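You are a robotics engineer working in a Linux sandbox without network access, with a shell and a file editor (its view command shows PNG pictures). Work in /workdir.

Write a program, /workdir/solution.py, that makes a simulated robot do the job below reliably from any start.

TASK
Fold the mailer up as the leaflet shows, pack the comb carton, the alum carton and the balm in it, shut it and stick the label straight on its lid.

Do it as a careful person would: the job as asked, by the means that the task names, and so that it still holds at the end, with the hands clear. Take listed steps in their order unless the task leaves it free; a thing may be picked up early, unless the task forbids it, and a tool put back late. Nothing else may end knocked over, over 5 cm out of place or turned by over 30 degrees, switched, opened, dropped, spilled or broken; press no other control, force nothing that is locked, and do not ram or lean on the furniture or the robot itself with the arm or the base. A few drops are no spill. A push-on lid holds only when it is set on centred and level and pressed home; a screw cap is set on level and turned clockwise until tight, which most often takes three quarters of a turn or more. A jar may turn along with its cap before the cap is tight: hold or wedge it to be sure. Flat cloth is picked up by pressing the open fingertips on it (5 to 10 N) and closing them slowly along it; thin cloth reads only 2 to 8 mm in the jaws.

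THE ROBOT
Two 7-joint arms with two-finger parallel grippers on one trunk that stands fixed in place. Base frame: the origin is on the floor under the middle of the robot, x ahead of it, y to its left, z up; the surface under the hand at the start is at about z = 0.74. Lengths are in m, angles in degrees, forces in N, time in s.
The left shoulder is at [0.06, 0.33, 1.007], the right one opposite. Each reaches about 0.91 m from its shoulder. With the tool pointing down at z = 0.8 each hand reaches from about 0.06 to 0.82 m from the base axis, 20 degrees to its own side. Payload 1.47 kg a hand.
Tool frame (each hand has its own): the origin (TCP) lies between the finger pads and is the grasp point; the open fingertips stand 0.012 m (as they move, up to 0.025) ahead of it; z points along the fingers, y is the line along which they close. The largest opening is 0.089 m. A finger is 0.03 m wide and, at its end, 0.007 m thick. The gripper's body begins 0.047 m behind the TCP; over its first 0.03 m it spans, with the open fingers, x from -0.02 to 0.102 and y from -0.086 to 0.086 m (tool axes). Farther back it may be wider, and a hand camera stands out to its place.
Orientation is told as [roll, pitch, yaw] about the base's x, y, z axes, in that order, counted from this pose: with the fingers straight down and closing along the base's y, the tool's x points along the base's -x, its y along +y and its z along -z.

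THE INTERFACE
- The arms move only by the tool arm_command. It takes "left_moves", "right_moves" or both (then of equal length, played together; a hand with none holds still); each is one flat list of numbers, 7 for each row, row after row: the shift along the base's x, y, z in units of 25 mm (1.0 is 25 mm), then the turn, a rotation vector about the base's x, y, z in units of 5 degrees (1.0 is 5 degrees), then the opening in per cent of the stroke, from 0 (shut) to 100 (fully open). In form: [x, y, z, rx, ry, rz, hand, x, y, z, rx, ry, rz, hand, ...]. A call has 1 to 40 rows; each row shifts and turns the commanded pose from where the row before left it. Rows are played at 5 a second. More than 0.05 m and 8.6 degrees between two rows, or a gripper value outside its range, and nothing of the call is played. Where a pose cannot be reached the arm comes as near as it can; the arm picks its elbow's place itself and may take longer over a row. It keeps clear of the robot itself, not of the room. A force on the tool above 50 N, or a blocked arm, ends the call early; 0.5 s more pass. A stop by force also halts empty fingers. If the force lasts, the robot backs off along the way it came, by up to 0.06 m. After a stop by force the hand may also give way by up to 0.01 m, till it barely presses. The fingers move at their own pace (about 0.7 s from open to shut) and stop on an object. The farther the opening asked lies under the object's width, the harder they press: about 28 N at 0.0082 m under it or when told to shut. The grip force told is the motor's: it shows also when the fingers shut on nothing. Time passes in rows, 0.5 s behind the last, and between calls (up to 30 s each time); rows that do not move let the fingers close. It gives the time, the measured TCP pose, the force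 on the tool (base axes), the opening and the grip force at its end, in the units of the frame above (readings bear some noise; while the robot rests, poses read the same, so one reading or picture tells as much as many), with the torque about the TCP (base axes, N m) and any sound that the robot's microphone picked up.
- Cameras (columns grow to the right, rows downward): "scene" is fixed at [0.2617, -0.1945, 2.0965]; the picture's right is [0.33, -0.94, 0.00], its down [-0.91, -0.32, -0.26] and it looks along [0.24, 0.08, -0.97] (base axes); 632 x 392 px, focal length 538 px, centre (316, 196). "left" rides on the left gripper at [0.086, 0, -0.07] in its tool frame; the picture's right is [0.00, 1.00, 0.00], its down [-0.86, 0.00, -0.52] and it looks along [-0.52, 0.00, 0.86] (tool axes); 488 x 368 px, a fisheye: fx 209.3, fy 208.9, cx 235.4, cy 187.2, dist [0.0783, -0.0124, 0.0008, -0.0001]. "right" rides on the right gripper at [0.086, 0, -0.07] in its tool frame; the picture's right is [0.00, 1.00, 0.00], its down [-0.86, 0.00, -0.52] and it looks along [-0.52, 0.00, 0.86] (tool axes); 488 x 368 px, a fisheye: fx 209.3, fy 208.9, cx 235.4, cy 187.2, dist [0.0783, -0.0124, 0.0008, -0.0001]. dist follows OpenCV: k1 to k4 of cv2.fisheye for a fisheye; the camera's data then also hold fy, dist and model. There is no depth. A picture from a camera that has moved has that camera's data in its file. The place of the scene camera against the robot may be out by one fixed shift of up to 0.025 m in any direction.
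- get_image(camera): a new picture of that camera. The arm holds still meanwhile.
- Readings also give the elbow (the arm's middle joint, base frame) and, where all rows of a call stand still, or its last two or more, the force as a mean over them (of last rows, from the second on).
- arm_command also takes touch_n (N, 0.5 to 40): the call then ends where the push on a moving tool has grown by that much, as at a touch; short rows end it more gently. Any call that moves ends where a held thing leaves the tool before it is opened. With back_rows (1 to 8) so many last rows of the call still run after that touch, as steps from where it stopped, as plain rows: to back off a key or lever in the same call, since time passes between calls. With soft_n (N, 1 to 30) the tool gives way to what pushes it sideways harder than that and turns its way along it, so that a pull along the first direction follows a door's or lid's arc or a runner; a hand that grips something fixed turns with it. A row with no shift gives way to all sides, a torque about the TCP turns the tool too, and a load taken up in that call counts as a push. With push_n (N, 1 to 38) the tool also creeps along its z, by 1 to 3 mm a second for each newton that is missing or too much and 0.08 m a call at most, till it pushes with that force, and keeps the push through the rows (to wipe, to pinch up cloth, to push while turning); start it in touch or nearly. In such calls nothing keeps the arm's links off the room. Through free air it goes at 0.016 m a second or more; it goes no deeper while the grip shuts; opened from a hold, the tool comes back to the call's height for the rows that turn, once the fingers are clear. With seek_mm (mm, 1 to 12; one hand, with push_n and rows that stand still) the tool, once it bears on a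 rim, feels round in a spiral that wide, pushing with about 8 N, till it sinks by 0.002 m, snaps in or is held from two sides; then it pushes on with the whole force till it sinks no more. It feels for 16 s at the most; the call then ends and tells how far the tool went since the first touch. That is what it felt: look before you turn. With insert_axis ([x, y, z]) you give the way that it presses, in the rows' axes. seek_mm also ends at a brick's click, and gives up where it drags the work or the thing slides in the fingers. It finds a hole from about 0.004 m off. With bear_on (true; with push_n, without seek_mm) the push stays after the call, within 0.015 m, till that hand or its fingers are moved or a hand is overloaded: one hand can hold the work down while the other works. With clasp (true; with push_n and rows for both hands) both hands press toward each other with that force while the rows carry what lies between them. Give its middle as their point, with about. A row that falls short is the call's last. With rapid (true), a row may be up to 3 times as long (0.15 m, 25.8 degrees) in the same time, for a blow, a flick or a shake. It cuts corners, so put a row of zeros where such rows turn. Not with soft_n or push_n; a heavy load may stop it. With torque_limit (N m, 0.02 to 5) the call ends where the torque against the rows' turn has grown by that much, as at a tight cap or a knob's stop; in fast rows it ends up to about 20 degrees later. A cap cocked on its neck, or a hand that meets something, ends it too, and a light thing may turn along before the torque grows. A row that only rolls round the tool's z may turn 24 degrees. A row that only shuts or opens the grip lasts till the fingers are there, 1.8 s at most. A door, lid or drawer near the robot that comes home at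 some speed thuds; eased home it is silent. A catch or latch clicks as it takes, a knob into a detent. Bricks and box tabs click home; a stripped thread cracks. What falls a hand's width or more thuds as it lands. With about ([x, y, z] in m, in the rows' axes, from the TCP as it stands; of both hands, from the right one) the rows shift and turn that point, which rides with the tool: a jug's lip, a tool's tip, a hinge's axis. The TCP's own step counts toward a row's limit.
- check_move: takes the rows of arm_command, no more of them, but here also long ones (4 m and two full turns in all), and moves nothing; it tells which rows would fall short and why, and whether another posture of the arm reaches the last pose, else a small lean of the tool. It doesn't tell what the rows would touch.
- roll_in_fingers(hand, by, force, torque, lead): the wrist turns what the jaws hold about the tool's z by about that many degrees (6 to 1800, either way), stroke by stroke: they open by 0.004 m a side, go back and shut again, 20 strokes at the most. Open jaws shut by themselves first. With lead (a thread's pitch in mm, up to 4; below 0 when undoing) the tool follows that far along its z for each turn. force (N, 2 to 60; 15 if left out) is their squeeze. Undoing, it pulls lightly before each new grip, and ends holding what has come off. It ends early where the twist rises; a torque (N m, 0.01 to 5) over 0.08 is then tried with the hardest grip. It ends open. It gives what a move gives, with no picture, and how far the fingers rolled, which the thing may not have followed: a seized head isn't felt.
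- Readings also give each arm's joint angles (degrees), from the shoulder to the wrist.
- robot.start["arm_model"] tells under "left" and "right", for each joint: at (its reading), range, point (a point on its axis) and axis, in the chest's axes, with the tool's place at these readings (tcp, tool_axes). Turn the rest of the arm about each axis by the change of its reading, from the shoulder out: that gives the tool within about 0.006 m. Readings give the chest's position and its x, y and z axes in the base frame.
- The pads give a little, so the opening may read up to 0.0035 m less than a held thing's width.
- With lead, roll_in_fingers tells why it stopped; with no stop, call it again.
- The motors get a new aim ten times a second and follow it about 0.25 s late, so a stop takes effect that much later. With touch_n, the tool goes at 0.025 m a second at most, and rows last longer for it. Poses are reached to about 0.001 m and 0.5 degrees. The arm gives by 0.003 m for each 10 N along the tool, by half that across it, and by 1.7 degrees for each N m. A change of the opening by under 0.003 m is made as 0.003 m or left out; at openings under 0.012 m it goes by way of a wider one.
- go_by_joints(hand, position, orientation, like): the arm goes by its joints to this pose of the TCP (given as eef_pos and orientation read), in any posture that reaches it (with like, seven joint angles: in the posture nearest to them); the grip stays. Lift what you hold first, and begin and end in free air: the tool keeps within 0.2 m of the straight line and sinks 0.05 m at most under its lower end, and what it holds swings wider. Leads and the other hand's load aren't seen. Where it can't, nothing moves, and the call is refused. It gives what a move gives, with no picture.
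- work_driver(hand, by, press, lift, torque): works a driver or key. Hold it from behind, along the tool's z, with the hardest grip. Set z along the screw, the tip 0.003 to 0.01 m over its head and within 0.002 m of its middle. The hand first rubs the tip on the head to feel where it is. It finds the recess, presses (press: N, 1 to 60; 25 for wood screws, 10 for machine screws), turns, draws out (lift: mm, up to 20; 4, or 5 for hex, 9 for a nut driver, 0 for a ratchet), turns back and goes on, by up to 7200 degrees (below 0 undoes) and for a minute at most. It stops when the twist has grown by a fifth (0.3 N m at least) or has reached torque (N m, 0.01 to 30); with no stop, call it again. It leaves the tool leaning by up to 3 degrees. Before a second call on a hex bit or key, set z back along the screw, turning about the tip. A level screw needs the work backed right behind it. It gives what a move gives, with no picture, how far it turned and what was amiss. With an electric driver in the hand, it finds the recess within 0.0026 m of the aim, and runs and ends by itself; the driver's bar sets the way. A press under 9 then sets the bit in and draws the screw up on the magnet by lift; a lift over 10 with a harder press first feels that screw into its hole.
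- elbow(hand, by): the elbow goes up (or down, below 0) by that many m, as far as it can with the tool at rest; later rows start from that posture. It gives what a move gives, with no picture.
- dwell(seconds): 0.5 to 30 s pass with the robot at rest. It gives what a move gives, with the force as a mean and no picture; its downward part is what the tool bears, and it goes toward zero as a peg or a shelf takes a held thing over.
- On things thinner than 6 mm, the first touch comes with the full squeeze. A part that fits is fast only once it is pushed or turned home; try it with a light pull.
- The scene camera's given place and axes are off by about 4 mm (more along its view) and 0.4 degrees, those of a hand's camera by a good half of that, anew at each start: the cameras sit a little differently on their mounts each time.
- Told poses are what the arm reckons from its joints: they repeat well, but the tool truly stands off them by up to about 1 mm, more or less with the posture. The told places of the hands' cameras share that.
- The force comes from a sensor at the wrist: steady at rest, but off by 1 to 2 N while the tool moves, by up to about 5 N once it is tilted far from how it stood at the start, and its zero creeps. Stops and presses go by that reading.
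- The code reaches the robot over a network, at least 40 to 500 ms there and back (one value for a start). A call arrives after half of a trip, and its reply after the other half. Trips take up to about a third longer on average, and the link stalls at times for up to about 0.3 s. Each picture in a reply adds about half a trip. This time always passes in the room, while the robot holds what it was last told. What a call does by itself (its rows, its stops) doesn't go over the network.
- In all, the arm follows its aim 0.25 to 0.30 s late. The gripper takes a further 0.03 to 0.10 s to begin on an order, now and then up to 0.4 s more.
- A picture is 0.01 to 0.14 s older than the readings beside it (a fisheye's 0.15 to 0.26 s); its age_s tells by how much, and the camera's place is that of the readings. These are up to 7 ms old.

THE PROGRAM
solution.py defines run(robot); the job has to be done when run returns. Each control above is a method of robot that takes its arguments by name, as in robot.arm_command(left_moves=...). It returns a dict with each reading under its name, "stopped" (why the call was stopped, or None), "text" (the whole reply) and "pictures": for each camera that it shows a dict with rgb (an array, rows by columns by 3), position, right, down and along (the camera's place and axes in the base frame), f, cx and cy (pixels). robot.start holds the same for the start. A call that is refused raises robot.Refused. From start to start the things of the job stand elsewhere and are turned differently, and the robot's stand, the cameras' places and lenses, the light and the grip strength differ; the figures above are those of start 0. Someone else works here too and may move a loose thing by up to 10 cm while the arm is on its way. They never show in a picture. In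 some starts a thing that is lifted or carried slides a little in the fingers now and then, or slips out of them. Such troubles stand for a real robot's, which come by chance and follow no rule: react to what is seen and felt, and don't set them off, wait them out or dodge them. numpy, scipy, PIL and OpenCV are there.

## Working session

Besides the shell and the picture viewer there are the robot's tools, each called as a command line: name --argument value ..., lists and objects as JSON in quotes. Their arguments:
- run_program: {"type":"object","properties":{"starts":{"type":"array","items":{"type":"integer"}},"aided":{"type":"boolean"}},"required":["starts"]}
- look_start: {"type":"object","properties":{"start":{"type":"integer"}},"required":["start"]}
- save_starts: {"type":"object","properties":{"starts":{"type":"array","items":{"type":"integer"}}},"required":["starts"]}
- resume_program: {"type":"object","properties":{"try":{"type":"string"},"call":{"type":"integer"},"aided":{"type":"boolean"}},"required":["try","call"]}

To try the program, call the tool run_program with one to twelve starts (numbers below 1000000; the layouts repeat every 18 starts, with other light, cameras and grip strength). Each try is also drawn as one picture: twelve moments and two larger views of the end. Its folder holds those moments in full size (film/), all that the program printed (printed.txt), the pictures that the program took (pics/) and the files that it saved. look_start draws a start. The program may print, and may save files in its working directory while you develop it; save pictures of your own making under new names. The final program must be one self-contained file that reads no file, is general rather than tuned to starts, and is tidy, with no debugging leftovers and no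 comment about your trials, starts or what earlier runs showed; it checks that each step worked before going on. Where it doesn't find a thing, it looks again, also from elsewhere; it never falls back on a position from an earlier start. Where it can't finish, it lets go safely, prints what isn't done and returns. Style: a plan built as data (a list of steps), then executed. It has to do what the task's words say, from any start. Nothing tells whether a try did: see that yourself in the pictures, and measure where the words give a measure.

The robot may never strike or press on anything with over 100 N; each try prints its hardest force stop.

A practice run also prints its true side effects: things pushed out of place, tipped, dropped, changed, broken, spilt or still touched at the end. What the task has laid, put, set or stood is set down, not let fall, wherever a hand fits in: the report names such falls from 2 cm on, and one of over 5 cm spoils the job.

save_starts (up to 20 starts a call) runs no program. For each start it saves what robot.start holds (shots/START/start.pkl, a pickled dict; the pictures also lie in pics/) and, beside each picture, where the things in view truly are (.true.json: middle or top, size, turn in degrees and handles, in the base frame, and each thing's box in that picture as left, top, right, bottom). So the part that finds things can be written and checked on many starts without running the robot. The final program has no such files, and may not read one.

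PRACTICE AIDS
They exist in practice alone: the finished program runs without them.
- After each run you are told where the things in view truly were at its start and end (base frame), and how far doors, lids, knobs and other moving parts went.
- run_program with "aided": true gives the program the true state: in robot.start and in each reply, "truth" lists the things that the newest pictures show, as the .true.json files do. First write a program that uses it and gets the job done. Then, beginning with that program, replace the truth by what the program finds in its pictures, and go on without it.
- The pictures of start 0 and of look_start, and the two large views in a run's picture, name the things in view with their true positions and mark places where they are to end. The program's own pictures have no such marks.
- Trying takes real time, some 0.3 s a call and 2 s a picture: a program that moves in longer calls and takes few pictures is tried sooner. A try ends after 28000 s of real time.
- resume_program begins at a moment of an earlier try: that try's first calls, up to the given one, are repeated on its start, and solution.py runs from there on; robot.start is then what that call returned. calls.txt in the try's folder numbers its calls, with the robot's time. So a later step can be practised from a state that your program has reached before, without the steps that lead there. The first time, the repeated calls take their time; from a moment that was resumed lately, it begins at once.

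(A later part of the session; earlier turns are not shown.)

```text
truly, at the start (base frame, m): mailer middle [0.441, 0.086, 0.741], turned 113.0 degrees; comb carton middle [0.573, 0.385, 0.748], turned 21.0 degrees; mailer inside top [0.438, 0.084, 0.743], turned 113.0 degrees; alum carton middle [0.269, 0.343, 0.748], turned 99.0 degrees; balm middle [0.262, 0.252, 0.748], turned 41.0 degrees; label middle [0.348, -0.236, 0.815], turned -127.0 degrees; mailer left outer wall middle [0.487, -0.021, 0.741], turned to -0.0 degrees (shut 90.0, open 0.0); mailer left wall top middle [0.501, -0.054, 0.741], turned to -0.0 degrees (shut 90.0, open 0.0); mailer left back ear middle [0.411, -0.034, 0.741], turned to 0.0 degrees (shut 90.0, open 0.0); mailer left inner wall middle [0.514, -0.086, 0.741], turned to -0.0 degrees (shut 90.0, open 0.0); mailer left front ear middle [0.548, 0.024, 0.741], turned to -0.0 degrees (shut 90.0, open 0.0); mailer left lid wing middle [0.341, -0.06, 0.741], turned to 0.0 degrees (shut 90.0, open 0.0); mailer back wall middle [0.371, 0.056, 0.741], turned to -0.0 degrees (shut 90.0, open 0.0); mailer front wall middle [0.511, 0.115, 0.741], turned to -0.0 degrees (shut 90.0, open 0.0); mailer lid middle [0.303, 0.027, 0.741], turned to -0.0 degrees (shut 90.0, open 0.0); mailer leaflet middle [0.747, 0.024, 0.873], turned -103.0 degrees
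truly, at the end (base frame, m): mailer middle [0.465, -0.094, 0.741], turned -86.0 degrees; comb carton middle [0.441, -0.099, 0.751], turned -90.0 degrees; label middle [0.348, -0.236, 0.815], turned -127.0 degrees; mailer left lid wing middle [0.456, -0.023, 0.813], turned to 89.2 degrees (shut 90.0, open 0.0); mailer right lid wing middle [0.466, -0.167, 0.813], turned to 89.0 degrees (shut 90.0, open 0.0); mailer left wall top middle [0.459, -0.014, 0.807], turned to 88.8 degrees (shut 90.0, open 0.0); mailer right wall top middle [0.471, -0.174, 0.807], turned to 84.2 degrees (shut 90.0, open 0.0); label feeder middle [0.397, -0.273, 0.777], turned -127.0 degrees; mailer tuck flap middle [0.414, -0.098, 0.85], turned to 53.6 degrees (shut 90.0, open 0.0); mailer left outer wall middle [0.459, -0.011, 0.774], turned to 89.6 degrees (shut 90.0, open 0.0); mailer right outer wall middle [0.471, -0.178, 0.774], turned to 89.6 degrees (shut 90.0, open 0.0); mailer lid middle [0.475, -0.094, 0.832], turned to 51.2 degrees (shut 90.0, open 0.0); mailer front wall middle [0.422, -0.097, 0.774], turned to 90.7 degrees (shut 90.0, open 0.0); mailer leaflet middle [0.747, 0.024, 0.873], turned -103.0 degrees
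truly, parts that move: mailer left outer wall turns from 90 (shut) to 0 (open) degrees: -0 at the start, -0.1 to 90.4 on the way, 89.6 at the end; mailer left wall top turns from 90 (shut) to 0 (open) degrees: -0 at the start, -0.9 to 98.5 on the way, 88.8 at the end; mailer left back ear turns from 90 (shut) to 0 (open) degrees: 0 at the start, -3 to 90 on the way, 89.3 at the end; mailer left inner wall turns from 90 (shut) to 0 (open) degrees: -0 at the start, -0.1 to 110.2 on the way, 92.7 at the end; mailer left front ear turns from 90 (shut) to 0 (open) degrees: -0 at the start, -1 to 90.1 on the way, 89.3 at the end; mailer left lid wing turns from 90 (shut) to 0 (open) degrees: 0 at the start, -1.3 to 172 on the way, 89.2 at the end; mailer back wall turns from 90 (shut) to 0 (open) degrees: -0 at the start, -0 to 137.9 on the way, 90.7 at the end; mailer front wall turns from 90 (shut) to 0 (open) degrees: -0 at the start, -0 to 91.2 on the way, 90.7 at the end

start 58: the program ran to its end; ended at 1484 s after 1077 calls; force stops 0; side effects: none; picture: runs/070_start58/film.png
truly, at the start (base frame, m): mailer middle [0.455, 0.027, 0.741], turned 172.0 degrees; comb carton middle [0.41, 0.239, 0.748], turned 85.0 degrees; mailer inside top [0.454, 0.023, 0.743], turned 172.0 degrees; alum carton middle [0.527, 0.183, 0.748], turned -76.0 degrees; balm middle [0.337, 0.201, 0.748], turned 48.0 degrees; label middle [0.482, -0.306, 0.815], turned -127.0 degrees; mailer lid middle [0.434, -0.122, 0.741], turned to -0.0 degrees (shut 90.0, open 0.0); mailer back wall middle [0.444, -0.048, 0.741], turned to -0.0 degrees (shut 90.0, open 0.0); mailer tuck flap middle [0.424, -0.192, 0.741], turned to -0.0 degrees (shut 90.0, open 0.0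); mailer left lid wing middle [0.529, -0.133, 0.741], turned to 0.0 degrees (shut 90.0, open 0.0); mailer right lid wing middle [0.34, -0.107, 0.741], turned to 0.0 degrees (shut 90.0, open 0.0); mailer left back ear middle [0.542, -0.06, 0.741], turned to 0.0 degrees (shut 90.0, open 0.0); mailer right back ear middle [0.347, -0.033, 0.741], turned to 0.0 degrees (shut 90.0, open 0.0); mailer left outer wall middle [0.57, 0.011, 0.741], turned to -0.0 degrees (shut 90.0, open 0.0); mailer right outer wall middle [0.34, 0.043, 0.741], turned to -0.0 degrees (shut 90.0, open 0.0); label feeder middle [0.531, -0.342, 0.777], turned -127.0 degrees
truly, at the end (base frame, m): balm middle [0.476, 0.243, 0.748], turned -179.0 degrees; label middle [0.482, -0.306, 0.815], turned -127.0 degrees; mailer left wall top middle [0.518, -0.061, 0.807], turned to 83.2 degrees (shut 90.0, open 0.0); mailer right wall top middle [0.501, -0.221, 0.807], turned to 85.1 degrees (shut 90.0, open 0.0); label feeder middle [0.531, -0.342, 0.777], turned -127.0 degrees; mailer left lid wing middle [0.518, -0.074, 0.789], turned to 101.1 degrees (shut 90.0, open 0.0); mailer right lid wing middle [0.503, -0.211, 0.789], turned to 93.4 degrees (shut 90.0, open 0.0); mailer left outer wall middle [0.519, -0.058, 0.774], turned to 89.6 degrees (shut 90.0, open 0.0); mailer right outer wall middle [0.501, -0.224, 0.774], turned to 89.6 degrees (shut 90.0, open 0.0); mailer lid middle [0.512, -0.141, 0.812], turned to 83.0 degrees (shut 90.0, open 0.0); mailer tuck flap middle [0.47, -0.137, 0.789], turned to 95.6 degrees (shut 90.0, open 0.0); mailer front wall middle [0.466, -0.136, 0.774], turned to 89.3 degrees (shut 90.0, open 0.0); mailer back wall middle [0.553, -0.146, 0.774], turned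 to 89.4 degrees (shut 90.0, open 0.0); mailer leaflet middle [0.84, -0.082, 0.873], turned -89.0 degrees
truly, parts that move: mailer lid turns from 90 (shut) to 0 (open) degrees: -0 at the start, -0.8 to 84 on the way, 83 at the end; mailer back wall turns from 90 (shut) to 0 (open) degrees: -0 at the start, -0 to 137.5 on the way, 89.4 at the end; mailer tuck flap turns from 90 (shut) to 0 (open) degrees: -0 at the start, -1.1 to 115 on the way, 95.6 at the end; mailer left lid wing turns from 90 (shut) to 0 (open) degrees: 0 at the start, -3.8 to 172 on the way, 101.1 at the end; mailer right lid wing turns from 90 (shut) to 0 (open) degrees: 0 at the start, -1.5 to 172 on the way, 93.4 at the end; mailer left back ear turns from 90 (shut) to 0 (open) degrees: 0 at the start, -2.6 to 90 on the way, 89.3 at the end; mailer right back ear turns from 90 (shut) to 0 (open) degrees: 0 at the start, -2.7 to 90 on the way, 89.3 at the end; mailer left outer wall turns from 90 (shut) to 0 (open) degrees: -0 at the start, -0 to 90.4 on the way, 89.6 at the end

start 59: the program ran to its end; ended at 1467 s after 985 calls; force stops 0; side effects: none; picture: runs/070_start59/film.png
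truly, at the start (base frame, m): mailer middle [0.469, 0.035, 0.741], turned 113.0 degrees; comb carton middle [0.416, 0.347, 0.748], turned 124.0 degrees; mailer inside top [0.465, 0.033, 0.743], turned 113.0 degrees; alum carton middle [0.305, 0.282, 0.748], turned 130.0 degrees; balm middle [0.281, 0.175, 0.748], turned -12.0 degrees; label middle [0.317, -0.242, 0.815], turned -68.0 degrees; mailer right inner wall middle [0.396, 0.207, 0.741], turned to -0.0 degrees (shut 90.0, open 0.0); label feeder middle [0.374, -0.219, 0.777], turned -68.0 degrees; mailer left lid wing middle [0.37, -0.111, 0.741], turned to 0.0 degrees (shut 90.0, open 0.0); mailer left back ear middle [0.44, -0.085, 0.741], turned to 0.0 degrees (shut 90.0, open 0.0); mailer lid middle [0.331, -0.024, 0.741], turned to -0.0 degrees (shut 90.0, open 0.0); mailer back wall middle [0.399, 0.005, 0.741], turned to -0.0 degrees (shut 90.0, open 0.0); mailer right wall top middle [0.409, 0.175, 0.741], turned to -0.0 degrees (shut 90.0, open 0.0); mailer tuck flap middle [0.266, -0.052, 0.741], turned to -0.0 degrees (shut 90.0, open 0.0); mailer left outer wall middle [0.515, -0.072, 0.741], turned to -0.0 degrees (shut 90.0, open 0.0); mailer right outer wall middle [0.423, 0.142, 0.741], turned to -0.0 degrees (shut 90.0, open 0.0)
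truly, at the end (base frame, m): label middle [0.317, -0.242, 0.815], turned -68.0 degrees; mailer left wall top middle [0.503, 0.03, 0.807], turned to 86.0 degrees (shut 90.0, open 0.0); mailer right wall top middle [0.503, -0.13, 0.807], turned to 86.0 degrees (shut 90.0, open 0.0); label feeder middle [0.374, -0.219, 0.777], turned -68.0 degrees; mailer left lid wing middle [0.506, 0.02, 0.781], turned to 94.0 degrees (shut 90.0, open 0.0); mailer left outer wall middle [0.503, 0.033, 0.774], turned to 89.6 degrees (shut 90.0, open 0.0); mailer right outer wall middle [0.503, -0.134, 0.774], turned to 89.6 degrees (shut 90.0, open 0.0); mailer right lid wing middle [0.506, -0.119, 0.782], turned to 98.0 degrees (shut 90.0, open 0.0); mailer left inner wall middle [0.503, 0.026, 0.775], turned to 93.3 degrees (shut 90.0, open 0.0); mailer right inner wall middle [0.503, -0.127, 0.775], turned to 93.4 degrees (shut 90.0, open 0.0); mailer lid middle [0.503, -0.05, 0.805], turned to 91.5 degrees (shut 90.0, open 0.0); mailer front wall middle [0.459, -0.05, 0.774], turned to 89.2 degrees (shut 90.0, open 0.0); mailer leaflet middle [0.799, 0.136, 0.873], turned -88.0 degrees
truly, parts that move: mailer right inner wall turns from 90 (shut) to 0 (open) degrees: -0 at the start, -0.1 to 109.7 on the way, 93.4 at the end; mailer left lid wing turns from 90 (shut) to 0 (open) degrees: 0 at the start, -3.1 to 172 on the way, 94 at the end; mailer left back ear turns from 90 (shut) to 0 (open) degrees: 0 at the start, -2.9 to 90 on the way, 89.3 at the end; mailer lid turns from 90 (shut) to 0 (open) degrees: -0 at the start, -8.4 to 91.5 on the way, 91.5 at the end; mailer back wall turns from 90 (shut) to 0 (open) degrees: -0 at the start, -0 to 137.8 on the way, 91.2 at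 the end; mailer right wall top turns from 90 (shut) to 0 (open) degrees: -0 at the start, -0 to 98.6 on the way, 86 at the end; mailer tuck flap turns from 90 (shut) to 0 (open) degrees: -0 at the start, -0 to 115.3 on the way, 88.1 at the end; mailer left outer wall turns from 90 (shut) to 0 (open) degrees: -0 at the start, -0.1 to 90.4 on the way, 89.6 at the end

start 60: the program ran to its end; ended at 1362 s after 871 calls; force stops 0; side effects: order box lid is still touched; order box flap is still touched; picture: runs/070_start60/film.png
truly, at the start (base frame, m): mailer middle [0.312, -0.038, 0.741], turned -110.0 degrees; comb carton middle [0.552, 0.299, 0.748], turned -99.0 degrees; mailer inside top [0.315, -0.04, 0.743], turned -110.0 degrees; alum carton middle [0.346, 0.379, 0.748], turned -59.0 degrees; balm middle [0.348, 0.264, 0.748], turned -23.0 degrees; label middle [0.284, -0.361, 0.815], turned -81.0 degrees; mailer lid middle [0.453, -0.089, 0.741], turned to -0.0 degrees (shut 90.0, open 0.0); mailer tuck flap middle [0.519, -0.113, 0.741], turned to -0.0 degrees (shut 90.0, open 0.0); mailer back wall middle [0.383, -0.064, 0.741], turned to -0.0 degrees (shut 90.0, open 0.0); mailer right lid wing middle [0.419, -0.179, 0.741], turned to 0.0 degrees (shut 90.0, open 0.0); mailer left lid wing middle [0.484, 0.001, 0.741], turned to 0.0 degrees (shut 90.0, open 0.0); mailer right back ear middle [0.348, -0.156, 0.741], turned to 0.0 degrees (shut 90.0, open 0.0); mailer left back ear middle [0.415, 0.029, 0.741], turned to 0.0 degrees (shut 90.0, open 0.0); mailer right outer wall middle [0.272, -0.147, 0.741], turned to -0.0 degrees (shut 90.0, open 0.0); mailer left outer wall middle [0.351, 0.071, 0.741], turned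 to -0.0 degrees (shut 90.0, open 0.0); mailer left inner wall middle [0.375, 0.137, 0.741], turned to -0.0 degrees (shut 90.0, open 0.0)
truly, at the end (base frame, m): mailer middle [0.383, 0.262, 0.884], turned -89.0 degrees; comb carton middle [0.35, 0.238, 0.899], turned 86.0 degrees; mailer inside top [0.387, 0.262, 0.886], turned -89.0 degrees; alum carton middle [0.392, 0.216, 0.882], turned 91.0 degrees; balm middle [0.363, 0.211, 0.883], turned 175.0 degrees; label middle [0.284, -0.361, 0.815], turned -81.0 degrees; mailer tuck flap middle [0.397, 0.225, 1.007], turned to 172.0 degrees (shut 90.0, open 0.0); mailer lid middle [0.403, 0.229, 0.995], turned to -9.4 degrees (shut 90.0, open 0.0); mailer left lid wing middle [0.379, 0.297, 1.012], turned to 93.1 degrees (shut 90.0, open 0.0); mailer right lid wing middle [0.381, 0.162, 0.971], turned to 93.0 degrees (shut 90.0, open 0.0); mailer back wall middle [0.416, 0.25, 0.926], turned to 89.4 degrees (shut 90.0, open 0.0); mailer left wall top middle [0.364, 0.321, 0.966], turned to 94.2 degrees (shut 90.0, open 0.0); mailer left back ear middle [0.397, 0.328, 0.942], turned to 89.3 degrees (shut 90.0, open 0.0); mailer right wall top middle [0.366, 0.167, 0.921], turned to 72.1 degrees (shut 90.0, open 0.0); mailer left inner wall middle [0.373, 0.326, 0.936], turned to 85.2 degrees (shut 90.0, open 0.0); mailer left outer wall middle [0.373, 0.333, 0.938], turned to 89.6 degrees (shut 90.0, open 0.0)
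truly, parts that move: mailer lid turns from 90 (shut) to 0 (open) degrees: -0 at the start, -18.4 to 18.2 on the way, -9.4 at the end; mailer tuck flap turns from 90 (shut) to 0 (open) degrees: -0 at the start, -0.6 to 172 on the way, 172 at the end; mailer back wall turns from 90 (shut) to 0 (open) degrees: -0 at the start, -0 to 137.8 on the way, 89.4 at the end; mailer right lid wing turns from 90 (shut) to 0 (open) degrees: 0 at the start, -2 to 172 on the way, 93 at the end; mailer left lid wing turns from 90 (shut) to 0 (open) degrees: 0 at the start, -2.5 to 172 on the way, 93.1 at the end; mailer right back ear turns from 90 (shut) to 0 (open) degrees: 0 at the start, -3 to 90 on the way, 89.6 at the end; mailer left back ear turns from 90 (shut) to 0 (open) degrees: 0 at the start, -3 to 90 on the way, 89.3 at the end; mailer right outer wall turns from 90 (shut) to 0 (open) degrees: -0 at the start, -8.1 to 90.4 on the way, 89.9 at the end

start 61: the program ran to its end; ended at 1178 s after 849 calls; force stops 0; side effects: none; picture: runs/070_start61/film.png
truly, at the start (base frame, m): mailer middle [0.399, -0.021, 0.741], turned -120.0 degrees; comb carton middle [0.628, 0.251, 0.748], turned 45.0 degrees; mailer inside top [0.402, -0.023, 0.743], turned -120.0 degrees; alum carton middle [0.356, 0.33, 0.748], turned 1.0 degrees; balm middle [0.336, 0.213, 0.748], turned -115.0 degrees; label middle [0.398, -0.358, 0.815], turned -97.0 degrees; mailer right back ear middle [0.413, -0.144, 0.741], turned to 0.0 degrees (shut 90.0, open 0.0); mailer left inner wall middle [0.493, 0.14, 0.741], turned to -0.0 degrees (shut 90.0, open 0.0); mailer right lid wing middle [0.479, -0.179, 0.741], turned to 0.0 degrees (shut 90.0, open 0.0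); mailer back wall middle [0.465, -0.06, 0.741], turned to -0.0 degrees (shut 90.0, open 0.0); mailer right outer wall middle [0.34, -0.121, 0.741], turned to -0.0 degrees (shut 90.0, open 0.0); mailer lid middle [0.529, -0.097, 0.741], turned to -0.0 degrees (shut 90.0, open 0.0); mailer left wall top middle [0.476, 0.11, 0.741], turned to -0.0 degrees (shut 90.0, open 0.0); mailer right wall top middle [0.322, -0.152, 0.741], turned to -0.0 degrees (shut 90.0, open 0.0); mailer right inner wall middle [0.304, -0.182, 0.741], turned to -0.0 degrees (shut 90.0, open 0.0); mailer tuck flap middle [0.59, -0.133, 0.741], turned to -0.0 degrees (shut 90.0, open 0.0)
truly, at the end (base frame, m): balm middle [0.458, 0.231, 0.748], turned -8.0 degrees; label middle [0.398, -0.358, 0.815], turned -97.0 degrees; mailer left wall top middle [0.502, 0.031, 0.807], turned to 83.9 degrees (shut 90.0, open 0.0); mailer right wall top middle [0.51, -0.129, 0.807], turned to 82.9 degrees (shut 90.0, open 0.0); mailer left outer wall middle [0.502, 0.034, 0.774], turned to 89.6 degrees (shut 90.0, open 0.0); mailer left lid wing middle [0.505, 0.019, 0.782], turned to 101.1 degrees (shut 90.0, open 0.0); mailer right outer wall middle [0.51, -0.132, 0.774], turned to 89.6 degrees (shut 90.0, open 0.0); label feeder middle [0.459, -0.366, 0.777], turned -97.0 degrees; mailer right inner wall middle [0.51, -0.125, 0.776], turned to 96.4 degrees (shut 90.0, open 0.0); mailer lid middle [0.506, -0.049, 0.805], turned to 91.5 degrees (shut 90.0, open 0.0); mailer front wall middle [0.462, -0.051, 0.774], turned to 89.2 degrees (shut 90.0, open 0.0); mailer leaflet middle [0.777, -0.16, 0.873], turned -84.0 degrees
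truly, parts that move: mailer right back ear turns from 90 (shut) to 0 (open) degrees: 0 at the start, -3.3 to 90 on the way, 89.3 at the end; mailer left inner wall turns from 90 (shut) to 0 (open) degrees: -0 at the start, -0 to 109.9 on the way, 95.6 at the end; mailer right lid wing turns from 90 (shut) to 0 (open) degrees: 0 at the start, -0.1 to 172 on the way, 101.1 at the end; mailer back wall turns from 90 (shut) to 0 (open) degrees: -0 at the start, -0 to 138.2 on the way, 91.2 at the end; mailer right outer wall turns from 90 (shut) to 0 (open) degrees: -0 at the start, -0 to 90.4 on the way, 89.6 at the end; mailer lid turns from 90 (shut) to 0 (open) degrees: -0 at the start, -8.8 to 91.5 on the way, 91.5 at the end; mailer left wall top turns from 90 (shut) to 0 (open) degrees: -0 at the start, -0.9 to 99.8 on the way, 83.9 at the end; mailer right wall top turns from 90 (shut) to 0 (open) degrees: -0 at the start, -0 to 99 on the way, 82.9 at the end

start 62: the program ran to its end; ended at 1571 s after 871 calls; force stops 1, the hardest at 50 N; side effects: none; picture: runs/070_start62/film.png
truly, at the start (base frame, m): mailer middle [0.319, 0.104, 0.741], turned -110.0 degrees; comb carton middle [0.58, 0.261, 0.748], turned -121.0 degrees; mailer inside top [0.323, 0.102, 0.743], turned -110.0 degrees; alum carton middle [0.398, 0.35, 0.748], turned 32.0 degrees; balm middle [0.326, 0.436, 0.748], turned -137.0 degrees; label middle [0.326, -0.299, 0.815], turned -97.0 degrees; mailer right lid wing middle [0.428, -0.036, 0.741], turned to 0.0 degrees (shut 90.0, open 0.0); mailer lid middle [0.461, 0.053, 0.741], turned to -0.0 degrees (shut 90.0, open 0.0); mailer tuck flap middle [0.528, 0.03, 0.741], turned to -0.0 degrees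 (shut 90.0, open 0.0); mailer right back ear middle [0.356, -0.014, 0.741], turned to 0.0 degrees (shut 90.0, open 0.0); mailer back wall middle [0.391, 0.078, 0.741], turned to -0.0 degrees (shut 90.0, open 0.0); mailer left lid wing middle [0.492, 0.144, 0.741], turned to 0.0 degrees (shut 90.0, open 0.0); mailer leaflet middle [0.724, -0.038, 0.873], turned -106.0 degrees; mailer right outer wall middle [0.281, -0.006, 0.741], turned to -0.0 degrees (shut 90.0, open 0.0); mailer left back ear middle [0.422, 0.172, 0.741], turned to 0.0 degrees (shut 90.0, open 0.0); mailer right wall top middle [0.269, -0.039, 0.741], turned to -0.0 degrees (shut 90.0, open 0.0)
truly, at the end (base frame, m): mailer middle [0.431, 0.056, 0.741], turned -89.0 degrees; label middle [0.326, -0.299, 0.815], turned -97.0 degrees; mailer left wall top middle [0.429, 0.137, 0.807], turned to 87.1 degrees (shut 90.0, open 0.0); mailer right wall top middle [0.432, -0.024, 0.807], turned to 87.3 degrees (shut 90.0, open 0.0); mailer left outer wall middle [0.429, 0.14, 0.774], turned to 89.6 degrees (shut 90.0, open 0.0); mailer right outer wall middle [0.432, -0.027, 0.774], turned to 89.6 degrees (shut 90.0, open 0.0); mailer left inner wall middle [0.429, 0.133, 0.775], turned to 92.3 degrees (shut 90.0, open 0.0); mailer lid middle [0.431, 0.056, 0.805], turned to 91.4 degrees (shut 90.0, open 0.0); label feeder middle [0.386, -0.307, 0.777], turned -97.0 degrees; mailer front wall middle [0.387, 0.055, 0.774], turned to 89.2 degrees (shut 90.0, open 0.0); mailer back wall middle [0.473, 0.057, 0.774], turned to 91.1 degrees (shut 90.0, open 0.0); mailer leaflet middle [0.724, -0.038, 0.873], turned -106.0 degrees
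truly, parts that move: mailer right lid wing turns from 90 (shut) to 0 (open) degrees: 0 at the start, -0.1 to 172 on the way, 98.7 at the end; mailer lid turns from 90 (shut) to 0 (open) degrees: -0 at the start, -0.7 to 91.5 on the way, 91.4 at the end; mailer tuck flap turns from 90 (shut) to 0 (open) degrees: -0 at the start, -0.7 to 115.2 on the way, 88.2 at the end; mailer right back ear turns from 90 (shut) to 0 (open) degrees: 0 at the start, -3.1 to 90 on the way, 89.3 at the end; mailer back wall turns from 90 (shut) to 0 (open) degrees: -0 at the start, -0 to 138 on the way, 91.1 at the end; mailer left lid wing turns from 90 (shut) to 0 (open) degrees: 0 at the start, -3.1 to 172 on the way, 94.8 at the end; mailer right outer wall turns from 90 (shut) to 0 (open) degrees: -0 at the start, -14.4 to 90.4 on the way, 89.6 at the end; mailer left back ear turns from 90 (shut) to 0 (open) degrees: 0 at the start, -3.1 to 90 on the way, 89.3 at the end

start 64: the program ran to its end; ended at 1264 s after 906 calls; force stops 0; side effects: none; picture: runs/070_start64/film.png
truly, at the start (base frame, m): mailer middle [0.411, 0.05, 0.741], turned -124.0 degrees; comb carton middle [0.536, 0.317, 0.748], turned 127.0 degrees; mailer inside top [0.414, 0.048, 0.743], turned -124.0 degrees; alum carton middle [0.423, 0.285, 0.748], turned 172.0 degrees; balm middle [0.515, 0.425, 0.748], turned -69.0 degrees; label middle [0.437, -0.317, 0.815], turned -96.0 degrees; mailer right outer wall middle [0.345, -0.046, 0.741], turned to -0.0 degrees (shut 90.0, open 0.0); mailer right back ear middle [0.416, -0.073, 0.741], turned to 0.0 degrees (shut 90.0, open 0.0); mailer right wall top middle [0.325, -0.075, 0.741], turned to -0.0 degrees (shut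 90.0, open 0.0); mailer back wall middle [0.474, 0.007, 0.741], turned to -0.0 degrees (shut 90.0, open 0.0); mailer right front ear middle [0.294, 0.01, 0.741], turned to -0.0 degrees (shut 90.0, open 0.0); mailer right inner wall middle [0.305, -0.104, 0.741], turned to -0.0 degrees (shut 90.0, open 0.0); mailer right lid wing middle [0.48, -0.112, 0.741], turned to 0.0 degrees (shut 90.0, open 0.0); mailer front wall middle [0.348, 0.093, 0.741], turned to 0.0 degrees (shut 90.0, open 0.0); mailer lid middle [0.535, -0.034, 0.741], turned to -0.0 degrees (shut 90.0, open 0.0); mailer left back ear middle [0.527, 0.09, 0.741], turned to 0.0 degrees (shut 90.0, open 0.0)
truly, at the end (base frame, m): mailer middle [0.462, -0.158, 0.741], turned -97.0 degrees; balm middle [0.452, -0.016, 0.748], turned -79.0 degrees; label middle [0.437, -0.317, 0.815], turned -96.0 degrees; mailer right wall top middle [0.452, -0.237, 0.807], turned to 84.1 degrees (shut 90.0, open 0.0); mailer left wall top middle [0.472, -0.078, 0.807], turned to 83.2 degrees (shut 90.0, open 0.0); label feeder middle [0.498, -0.323, 0.777], turned -96.0 degrees; mailer right outer wall middle [0.452, -0.241, 0.774], turned to 89.6 degrees (shut 90.0, open 0.0); mailer left outer wall middle [0.472, -0.075, 0.774], turned to 89.6 degrees (shut 90.0, open 0.0); mailer right inner wall middle [0.453, -0.233, 0.776], turned to 95.2 degrees (shut 90.0, open 0.0); mailer lid middle [0.462, -0.158, 0.805], turned to 91.5 degrees (shut 90.0, open 0.0); mailer front wall middle [0.418, -0.152, 0.774], turned to 89.2 degrees (shut 90.0, open 0.0); mailer back wall middle [0.504, -0.163, 0.774], turned to 91.2 degrees (shut 90.0, open 0.0); mailer leaflet middle [0.767, 0.094, 0.873], turned -84.0 degrees
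truly, parts that move: mailer right outer wall turns from 90 (shut) to 0 (open) degrees: -0 at the start, -0 to 90.4 on the way, 89.6 at the end; mailer right back ear turns from 90 (shut) to 0 (open) degrees: 0 at the start, -3.2 to 90 on the way, 89.3 at the end; mailer right wall top turns from 90 (shut) to 0 (open) degrees: -0 at the start, -0 to 98.7 on the way, 84.1 at the end; mailer back wall turns from 90 (shut) to 0 (open) degrees: -0 at the start, -0 to 138 on the way, 91.2 at the end; mailer right front ear turns from 90 (shut) to 0 (open) degrees: -0 at the start, -1.1 to 90.1 on the way, 89.3 at the end; mailer right inner wall turns from 90 (shut) to 0 (open) degrees: -0 at the start, -0 to 109.5 on the way, 95.2 at the end; mailer right lid wing turns from 90 (shut) to 0 (open) degrees: 0 at the start, -1.5 to 172 on the way, 93.7 at the end; mailer front wall turns from 90 (shut) to 0 (open) degrees: 0 at the start, 0 to 91.2 on the way, 89.2 at the end

start 65: the program ran to its end; ended at 1372 s after 962 calls; force stops 0; side effects: none; picture: runs/070_start65/film.png
truly, at the start (base frame, m): mailer middle [0.451, 0.084, 0.741], turned -123.0 degrees; comb carton middle [0.668, 0.305, 0.748], turned -42.0 degrees; mailer inside top [0.454, 0.082, 0.743], turned -123.0 degrees; alum carton middle [0.35, 0.235, 0.748], turned -125.0 degrees; balm middle [0.452, 0.289, 0.748], turned 87.0 degrees; label middle [0.548, -0.282, 0.815], turned -63.0 degrees; mailer right back ear middle [0.459, -0.039, 0.741], turned to 0.0 degrees (shut 90.0, open 0.0); mailer right lid wing middle [0.524, -0.077, 0.741], turned to 0.0 degrees (shut 90.0, open 0.0); mailer right outer wall middle [0.387, -0.013, 0.741], turned to -0.0 degrees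 (shut 90.0, open 0.0); mailer right wall top middle [0.368, -0.043, 0.741], turned to -0.0 degrees (shut 90.0, open 0.0); mailer back wall middle [0.514, 0.043, 0.741], turned to -0.0 degrees (shut 90.0, open 0.0); mailer right inner wall middle [0.349, -0.072, 0.741], turned to -0.0 degrees (shut 90.0, open 0.0); mailer lid middle [0.577, 0.002, 0.741], turned to -0.0 degrees (shut 90.0, open 0.0); mailer right front ear middle [0.335, 0.042, 0.741], turned to -0.0 degrees (shut 90.0, open 0.0); mailer tuck flap middle [0.636, -0.036, 0.741], turned to -0.0 degrees (shut 90.0, open 0.0); mailer front wall middle [0.387, 0.125, 0.741], turned to -0.0 degrees (shut 90.0, open 0.0)
truly, at the end (base frame, m): label middle [0.548, -0.282, 0.815], turned -63.0 degrees; mailer right wall top middle [0.453, -0.104, 0.807], turned to 85.7 degrees (shut 90.0, open 0.0); mailer left wall top middle [0.463, 0.056, 0.806], turned to 91.4 degrees (shut 90.0, open 0.0); mailer right lid wing middle [0.455, -0.092, 0.79], turned to 101.2 degrees (shut 90.0, open 0.0); mailer left lid wing middle [0.464, 0.046, 0.789], turned to 94.4 degrees (shut 90.0, open 0.0); mailer right outer wall middle [0.453, -0.108, 0.774], turned to 89.6 degrees (shut 90.0, open 0.0); mailer right inner wall middle [0.454, -0.1, 0.775], turned to 93.7 degrees (shut 90.0, open 0.0); mailer left outer wall middle [0.464, 0.059, 0.774], turned to 89.6 degrees (shut 90.0, open 0.0); mailer left inner wall middle [0.463, 0.052, 0.775], turned to 87.9 degrees (shut 90.0, open 0.0); mailer lid middle [0.461, -0.024, 0.812], turned to 82.6 degrees (shut 90.0, open 0.0); label feeder middle [0.602, -0.254, 0.777], turned -63.0 degrees; mailer tuck flap middle [0.419, -0.022, 0.789], turned to 95.9 degrees (shut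 90.0, open 0.0); mailer front wall middle [0.415, -0.022, 0.774], turned to 89.4 degrees (shut 90.0, open 0.0)
truly, parts that move: mailer right back ear turns from 90 (shut) to 0 (open) degrees: 0 at the start, -3.4 to 90 on the way, 89.3 at the end; mailer right lid wing turns from 90 (shut) to 0 (open) degrees: 0 at the start, -1.5 to 172 on the way, 101.2 at the end; mailer right outer wall turns from 90 (shut) to 0 (open) degrees: -0 at the start, -0 to 90.4 on the way, 89.6 at the end; mailer right wall top turns from 90 (shut) to 0 (open) degrees: -0 at the start, -0 to 99.8 on the way, 85.7 at the end; mailer back wall turns from 90 (shut) to 0 (open) degrees: -0 at the start, -0 to 138.2 on the way, 89.2 at the end; mailer right inner wall turns from 90 (shut) to 0 (open) degrees: -0 at the start, -0 to 108.9 on the way, 93.7 at the end; mailer lid turns from 90 (shut) to 0 (open) degrees: -0 at the start, -1 to 83.6 on the way, 82.6 at the end; mailer right front ear turns from 90 (shut) to 0 (open) degrees: -0 at the start, -1.1 to 90 on the way, 89.3 at the end

start 67: the program ran to its end; ended at 1534 s after 1126 calls; force stops 0; side effects: none; picture: runs/070_start67/film.png
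truly, at the start (base frame, m): mailer middle [0.323, -0.003, 0.741], turned -81.0 degrees; comb carton middle [0.577, 0.231, 0.748], turned 171.0 degrees; mailer inside top [0.327, -0.002, 0.743], turned -81.0 degrees; alum carton middle [0.445, 0.254, 0.748], turned 113.0 degrees; balm middle [0.414, 0.345, 0.748], turned -167.0 degrees; label middle [0.398, -0.394, 0.815], turned -54.0 degrees; mailer right back ear middle [0.411, -0.089, 0.741], turned to 0.0 degrees (shut 90.0, open 0.0); mailer right outer wall middle [0.34, -0.118, 0.741], turned to -0.0 degrees (shut 90.0, open 0.0); mailer right wall top middle [0.346, -0.153, 0.741], turned to -0.0 degrees (shut 90.0, open 0.0); mailer back wall middle [0.399, 0.008, 0.741], turned to -0.0 degrees (shut 90.0, open 0.0); mailer right lid wing middle [0.485, -0.075, 0.741], turned to 0.0 degrees (shut 90.0, open 0.0); mailer right inner wall middle [0.351, -0.188, 0.741], turned to -0.0 degrees (shut 90.0, open 0.0); mailer right front ear middle [0.264, -0.111, 0.741], turned to -0.0 degrees (shut 90.0, open 0.0); mailer lid middle [0.472, 0.019, 0.741], turned to -0.0 degrees (shut 90.0, open 0.0); mailer front wall middle [0.248, -0.014, 0.741], turned to -0.0 degrees (shut 90.0, open 0.0); mailer left inner wall middle [0.296, 0.182, 0.741], turned to -0.0 degrees (shut 90.0, open 0.0)
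truly, at the end (base frame, m): label middle [0.398, -0.394, 0.815], turned -54.0 degrees; mailer left wall top middle [0.522, -0.078, 0.807], turned to 85.5 degrees (shut 90.0, open 0.0); mailer right wall top middle [0.543, -0.237, 0.807], turned to 84.0 degrees (shut 90.0, open 0.0); label feeder middle [0.447, -0.358, 0.777], turned -54.0 degrees; mailer left lid wing middle [0.521, -0.086, 0.796], turned to 89.9 degrees (shut 90.0, open 0.0); mailer right lid wing middle [0.539, -0.225, 0.796], turned to 101.0 degrees (shut 90.0, open 0.0); mailer left outer wall middle [0.522, -0.074, 0.774], turned to 89.6 degrees (shut 90.0, open 0.0); mailer right outer wall middle [0.544, -0.24, 0.774], turned to 89.6 degrees (shut 90.0, open 0.0); mailer lid middle [0.536, -0.157, 0.818], turned to 73.5 degrees (shut 90.0, open 0.0); mailer tuck flap middle [0.494, -0.162, 0.801], turned to 102.3 degrees (shut 90.0, open 0.0); mailer front wall middle [0.489, -0.163, 0.774], turned to 88.9 degrees (shut 90.0, open 0.0); mailer leaflet middle [0.767, -0.074, 0.873], turned -96.0 degrees
truly, parts that move: mailer right back ear turns from 90 (shut) to 0 (open) degrees: 0 at the start, -3.2 to 90 on the way, 89.3 at the end; mailer right outer wall turns from 90 (shut) to 0 (open) degrees: -0 at the start, -0 to 90.4 on the way, 89.6 at the end; mailer right wall top turns from 90 (shut) to 0 (open) degrees: -0 at the start, -0 to 98.8 on the way, 84 at the end; mailer back wall turns from 90 (shut) to 0 (open) degrees: -0 at the start, -0 to 138.1 on the way, 90.5 at the end; mailer right lid wing turns from 90 (shut) to 0 (open) degrees: 0 at the start, -0.5 to 172 on the way, 101 at the end; mailer right inner wall turns from 90 (shut) to 0 (open) degrees: -0 at the start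, -0 to 109.4 on the way, 95.2 at the end; mailer right front ear turns from 90 (shut) to 0 (open) degrees: -0 at the start, -1 to 90 on the way, 89.3 at the end; mailer lid turns from 90 (shut) to 0 (open) degrees: -0 at the start, -1 to 80.6 on the way, 73.5 at the end
```

```bash
cd /workdir/dev; for d in /workdir/runs/070*; do echo "# $(basename $d) $(grep variant $d/log.txt)"; grep "PRINT\|FAILED\|END\|Error\|INJECT\|GOODS\|inbox\|touched\|dragged\| tilted\| gap" $d/log.txt | sed 's/PRINT Trying to //; s/ *\[[0-9]*,[-0-9]*,[-0-9]*\] err \[[^]]*\].*//; s/ carton//' | awk '/GOODS/{o=""; for(i=2;i<=NF;i++) if($i !~ /\[-[0-9][0-9][0-9],.*,8\]/ || $i ~ /\[-1[0-9][0-9],/) o=o" "$i; print "  G"o; next}{print}' | cut -c1-130; done | sed -n 1,215p
```

```text
# 070_start54 variant 0 (0, 0, -20, -45, 0)
  404 tilted -0.2
  451 tilted -1.0 L[1,0,4]
INJECT drop -20
  G dropped comb[-33,-29,75]y-3t1
pack the comb: the load slipped from the fingers (injected).
  538 inbox comb 1.36 [-23,-26,25]
  541 touched [-22,-27,83] L[-1,-1,2]
  542 dragged
  549 inbox comb 0.36 [2,-19,25]
  552 touched [2,-20,18]
  553 dragged  L[-1,-1,3]
  560 inbox comb 0.33 [2,-19,25]
  564 touched [2,-19,18] L[0,0,3]
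  565 dragged  L[1,-2,3]
  572 inbox comb 0.28 [1,-18,25]
  G settled True comb[-18,-22,11]y1t0
INJECT drop -45
  G dropped comb[-18,-23,11]y1t0 alum[-41,-11,26]y-85t0
pack the alum: the load slipped from the fingers (injected).
  607 inbox alum 0.86 [-40,-8,25]
  611 touched [-38,-19,34]
  612 dragged  L[-2,0,3]
  619 inbox alum 0.94 [-36,-9,25]
  622 touched [-35,-20,34]
  623 dragged  L[-1,-1,3]
  630 inbox alum 0.96 [-36,-8,25]
  633 touched [-34,-20,33]
  634 dragged  L[-1,0,3]
  641 inbox alum 0.96 [-35,-8,25]
  644 touched [-35,-20,33] L[0,-1,3]
  645 dragged  L[-1,-1,3]
  G settled True comb[-16,-23,11]y0t0 alum[-36,-8,26]y-86t0
INJECT drop 0
  G dropped comb[-16,-23,11]y0t0 alum[-37,3,22]y-90t23 balm[8,10,19]y-132t23
pack the balm: the load slipped from the fingers (injected).
  682 inbox balm 0.91 [7,7,25]
  685 touched [7,-14,25]
  686 dragged
  693 inbox balm 0.94 [11,7,25]
  699 touched [12,-15,25]
  700 dragged  L[-1,1,3]
  707 inbox balm 0.98 [14,6,25]
  711 touched [15,-14,25]
  712 dragged
  719 inbox balm 0.98 [20,7,25]
  G settled True comb[-16,-23,11]y1t0 alum[-38,10,20]y-90t19 balm[24,14,18]y-91t20
  839 gap 10.6 L[-1,-1,14] R[1,-1,11]
shut the lid: the lid is not quite shut.
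  872 gap 10.6 L[-1,-3,16] R[2,-2,12]
shut the lid: the lid is not quite shut.
  905 gap 10.3 L[-2,-2,17] R[2,-2,12]
shut the lid: the lid is not quite shut.
  940 gap 10.3 L[-1,-1,16] R[1,0,10]
shut the lid: the lid is not quite shut.
  973 gap 10.0 L[0,-1,15] R[1,-2,11]
shut the lid: the lid is not quite shut.
FAILED 21 shut the lid
# 070_start55 variant 1 (0, 41, -50, -70, -45)
roll and lock the left side: the load slipped from the fingers.
  469 tilted -0.7
INJECT tilt 41
  512 tilted 7.4 L[-4,0,0] R[4,0,2]
roll and lock the right side: the finger met the edge of the side.
  542 tilted -0.1 L[0,-1,3]
INJECT drop -50
  G dropped comb[-63,-32,76]y177t2
pack the comb: the load slipped from the fingers (injected).
  628 inbox comb 0.89 [-43,-28,25]
  631 touched [-42,-27,84]
  632 dragged
  639 inbox comb 0.94 [-41,-28,25]
  642 touched [-41,-27,83]
  643 dragged
  650 inbox comb 1.31 [-31,-25,25]
  653 touched [-31,-26,83]
  654 dragged
  661 inbox comb 1.0 [-48,-20,25]
  668 touched [-47,-21,75] L[2,-1,4]
  669 dragged
  G settled True comb[-43,-20,47]y-174t43
INJECT drop -70
  G dropped comb[-17,-16,11]y-179t0 alum[-111,-14,8]y89t180
pack the alum: the load slipped from the fingers (injected).
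  702 inbox alum 0.0
  G settled False comb[-17,-16,11]y-179t0 alum[-111,-14,8]y89t180
  G slid comb[-17,-16,11]y-179t0 alum[-186,-14,8]y89t180
  G set comb[-17,-16,11]y-179t0 alum[-26,7,23]y-89t155
  753 inbox alum 0.66 [-29,13,25]
INJECT drop -45
  G dropped comb[-17,-16,11]y-179t0 alum[-25,11,21]y-89t158 balm[-51,-15,41]y132t47
pack the balm: the load slipped from the fingers (injected).
  784 inbox balm 0.87 [-51,-14,25]
pack the balm: the fingers found nothing to press on.
  807 inbox balm 0.91 [-46,-14,25]
pack the balm: the fingers found nothing to press on.
  830 inbox balm 0.93 [-45,-6,25]
  833 touched [-44,-15,34]
  834 dragged  L[-2,0,4]
  841 inbox balm 0.95 [10,-7,25]
  844 touched [10,-16,34]
  845 dragged  L[-2,1,4]
  852 inbox balm 0.97 [9,-7,25]
  855 touched [10,-16,34]
  856 dragged  L[-2,0,3]
  863 inbox balm 0.93 [12,-6,25]
  867 touched [11,-16,34]
  868 dragged  L[-1,1,3]
  G settled True comb[-12,-21,11]y178t0 alum[53,9,20]y-84t162 balm[9,4,21]y164t27
  992 gap 11.3 L[-1,-1,15] R[-1,1,10]
shut the lid: the lid is not quite shut.
  1030 gap -2.1 L[-1,-2,15] R[1,-2,10]
END 1042 t 1511 max err [1.8,8.6,1.1]
# 070_start56 variant 2 (32, 0, -100, -30, 20)
INJECT tilt 32
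  400 tilted 12.3 L[-6,1,1] R[6,-1,-1]
roll and lock the left side: the finger met the edge of the side.
  431 tilted -0.1
  474 tilted 0.1
INJECT drop -100
  G dropped comb[-106,-28,50]y177t55
pack the comb: the load slipped from the fingers (injected).
  G set
  571 inbox comb 0.0
  G settled False
  G slid
  G set comb[-1,-12,11]y178t0
  638 inbox comb 0.75 [-5,-9,25] R[1,1,14]
INJECT drop -30
  G dropped comb[-1,-11,11]y179t0 alum[-40,-3,26]y83t0
pack the alum: the load slipped from the fingers (injected).
  675 inbox alum 1.07 [-40,-4,25]
  679 touched [-41,-15,34] L[-1,0,3]
  680 dragged  L[-2,0,4]
  687 inbox alum 1.06 [-38,-4,25]
  G settled True comb[-1,-10,11]y179t0 alum[-39,-3,26]y83t0
pack the balm: the load slipped from the fingers.
  713 inbox balm 0.1 [0,-27,25]
  G settled False comb[-1,-10,11]y179t0 alum[-39,-3,26]y83t0
  G slid comb[0,-11,11]y179t0 alum[-39,-4,26]y83t0
INJECT drop 20
  G dropped comb[0,-11,11]y179t0 alum[-39,-4,26]y83t0 balm[14,-14,26]y11t0
pack the balm: the load slipped from the fingers (injected).
  773 inbox balm 1.13 [18,-16,25]
  776 touched [17,-25,34] L[0,0,2]
  777 dragged  L[-1,-1,3]
  784 inbox balm 1.19 [26,-8,25]
  G settled True comb[0,-11,11]y179t0 alum[-39,-3,26]y83t0 balm[23,-3,26]y11t0
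  908 gap -1.5 L[0,0,14] R[2,-2,9]
END 920 t 1371 max err [2.8,8.9,1.1]
# 070_start57 variant 3 (0, 0, -75, -85, -70)
  420 tilted 0.0
  465 tilted -1.0
INJECT drop -75
  G dropped comb[-167,15,8]y-33t180
pack the comb: the load slipped from the fingers (injected).
  553 inbox comb 0.0
  G settled False comb[-168,15,8]y-33t180
  G slid
  G set comb[-2,-14,11]y-4t180
  615 inbox comb 0.92 [-5,-15,25] R[0,1,13]
INJECT drop -85
  G dropped comb[-2,-15,11]y-4t180 alum[-121,-11,8]y-89t180
pack the alum: the load slipped from the fingers (injected).
  653 inbox alum 0.0
  G settled False comb[-2,-15,11]y-4t180 alum[-121,-11,8]y-89t180
  G slid comb[-3,-14,11]y-3t180 alum[-197,-12,8]y-88t180
  G set comb[-3,-14,11]y-3t180 alum[-27,-3,26]y90t180
  703 inbox alum 0.75 [-28,16,25]
INJECT drop -70
  G dropped comb[-3,-14,11]y-3t180 alum[-27,-3,26]y90t180 balm[-81,-16,76]y135t4
pack the balm: the load slipped from the fingers (injected).
  735 inbox balm 0.97 [-53,-13,25]
  739 touched [-52,-23,34] L[0,0,3]
  740 dragged  L[-3,0,4]
  747 inbox balm 0.44 [-13,-24,25]
  750 touched [-13,-27,34]
  751 dragged  L[-2,-1,4]
  758 inbox balm 0.42 [-27,-23,25]
  766 touched [-27,-26,20]
  767 dragged
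  774 inbox balm 0.35 [-32,-21,25]
  780 touched [-32,-26,22]
  781 dragged
  G settled True comb[2,-17,11]y-4t180 alum[45,7,22]y116t160 balm[-68,-15,29]y90t89
shut the lid: stopped in row 3 (right hand): the force on the tool passed its limit at 53 N (the readings are from after the stop)
  945 gap 5.8 L[-2,1,15] R[0,-3,9]
shut the lid: the lid is not quite shut.
  987 gap 5.5 L[0,1,15] R[0,-3,9]
shut the lid: the lid is not quite shut.
  1018 gap 5.9 L[-2,-2,15] R[1,-2,8]
shut the lid: the lid is not quite shut.
  1051 gap 5.6 L[-1,-2,15] R[0,-4,9]
shut the lid: the lid is not quite shut.
FAILED 21 shut the lid
# 070_start58 variant 4 (-1, 0, 0, -60, -85)
INJECT tilt -1
roll and lock the left side: slip (injected).
  440 tilted -0.3
  492 tilted -0.1 L[0,0,4]
INJECT drop 0
  G dropped comb[-13,-7,11]y179t180
pack the comb: the load slipped from the fingers (injected).
  582 inbox comb 0.95 [-13,-6,25]
  585 touched [-12,-13,20]
  586 dragged
  593 inbox comb 0.97 [-11,-6,25]
  G settled True comb[-13,-7,11]y179t180
INJECT drop -60
  G dropped comb[-13,-7,11]y179t180 alum[-32,-9,26]y87t180
pack the alum: the load slipped from the fingers (injected).
  629 inbox alum 1.1 [-32,-8,25]
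  G settled True comb[-13,-7,11]y179t180 alum[-32,-9,26]y87t180
INJECT drop -85
  G dropped comb[-12,-7,11]y179t180 alum[-31,-9,26]y87t180
```

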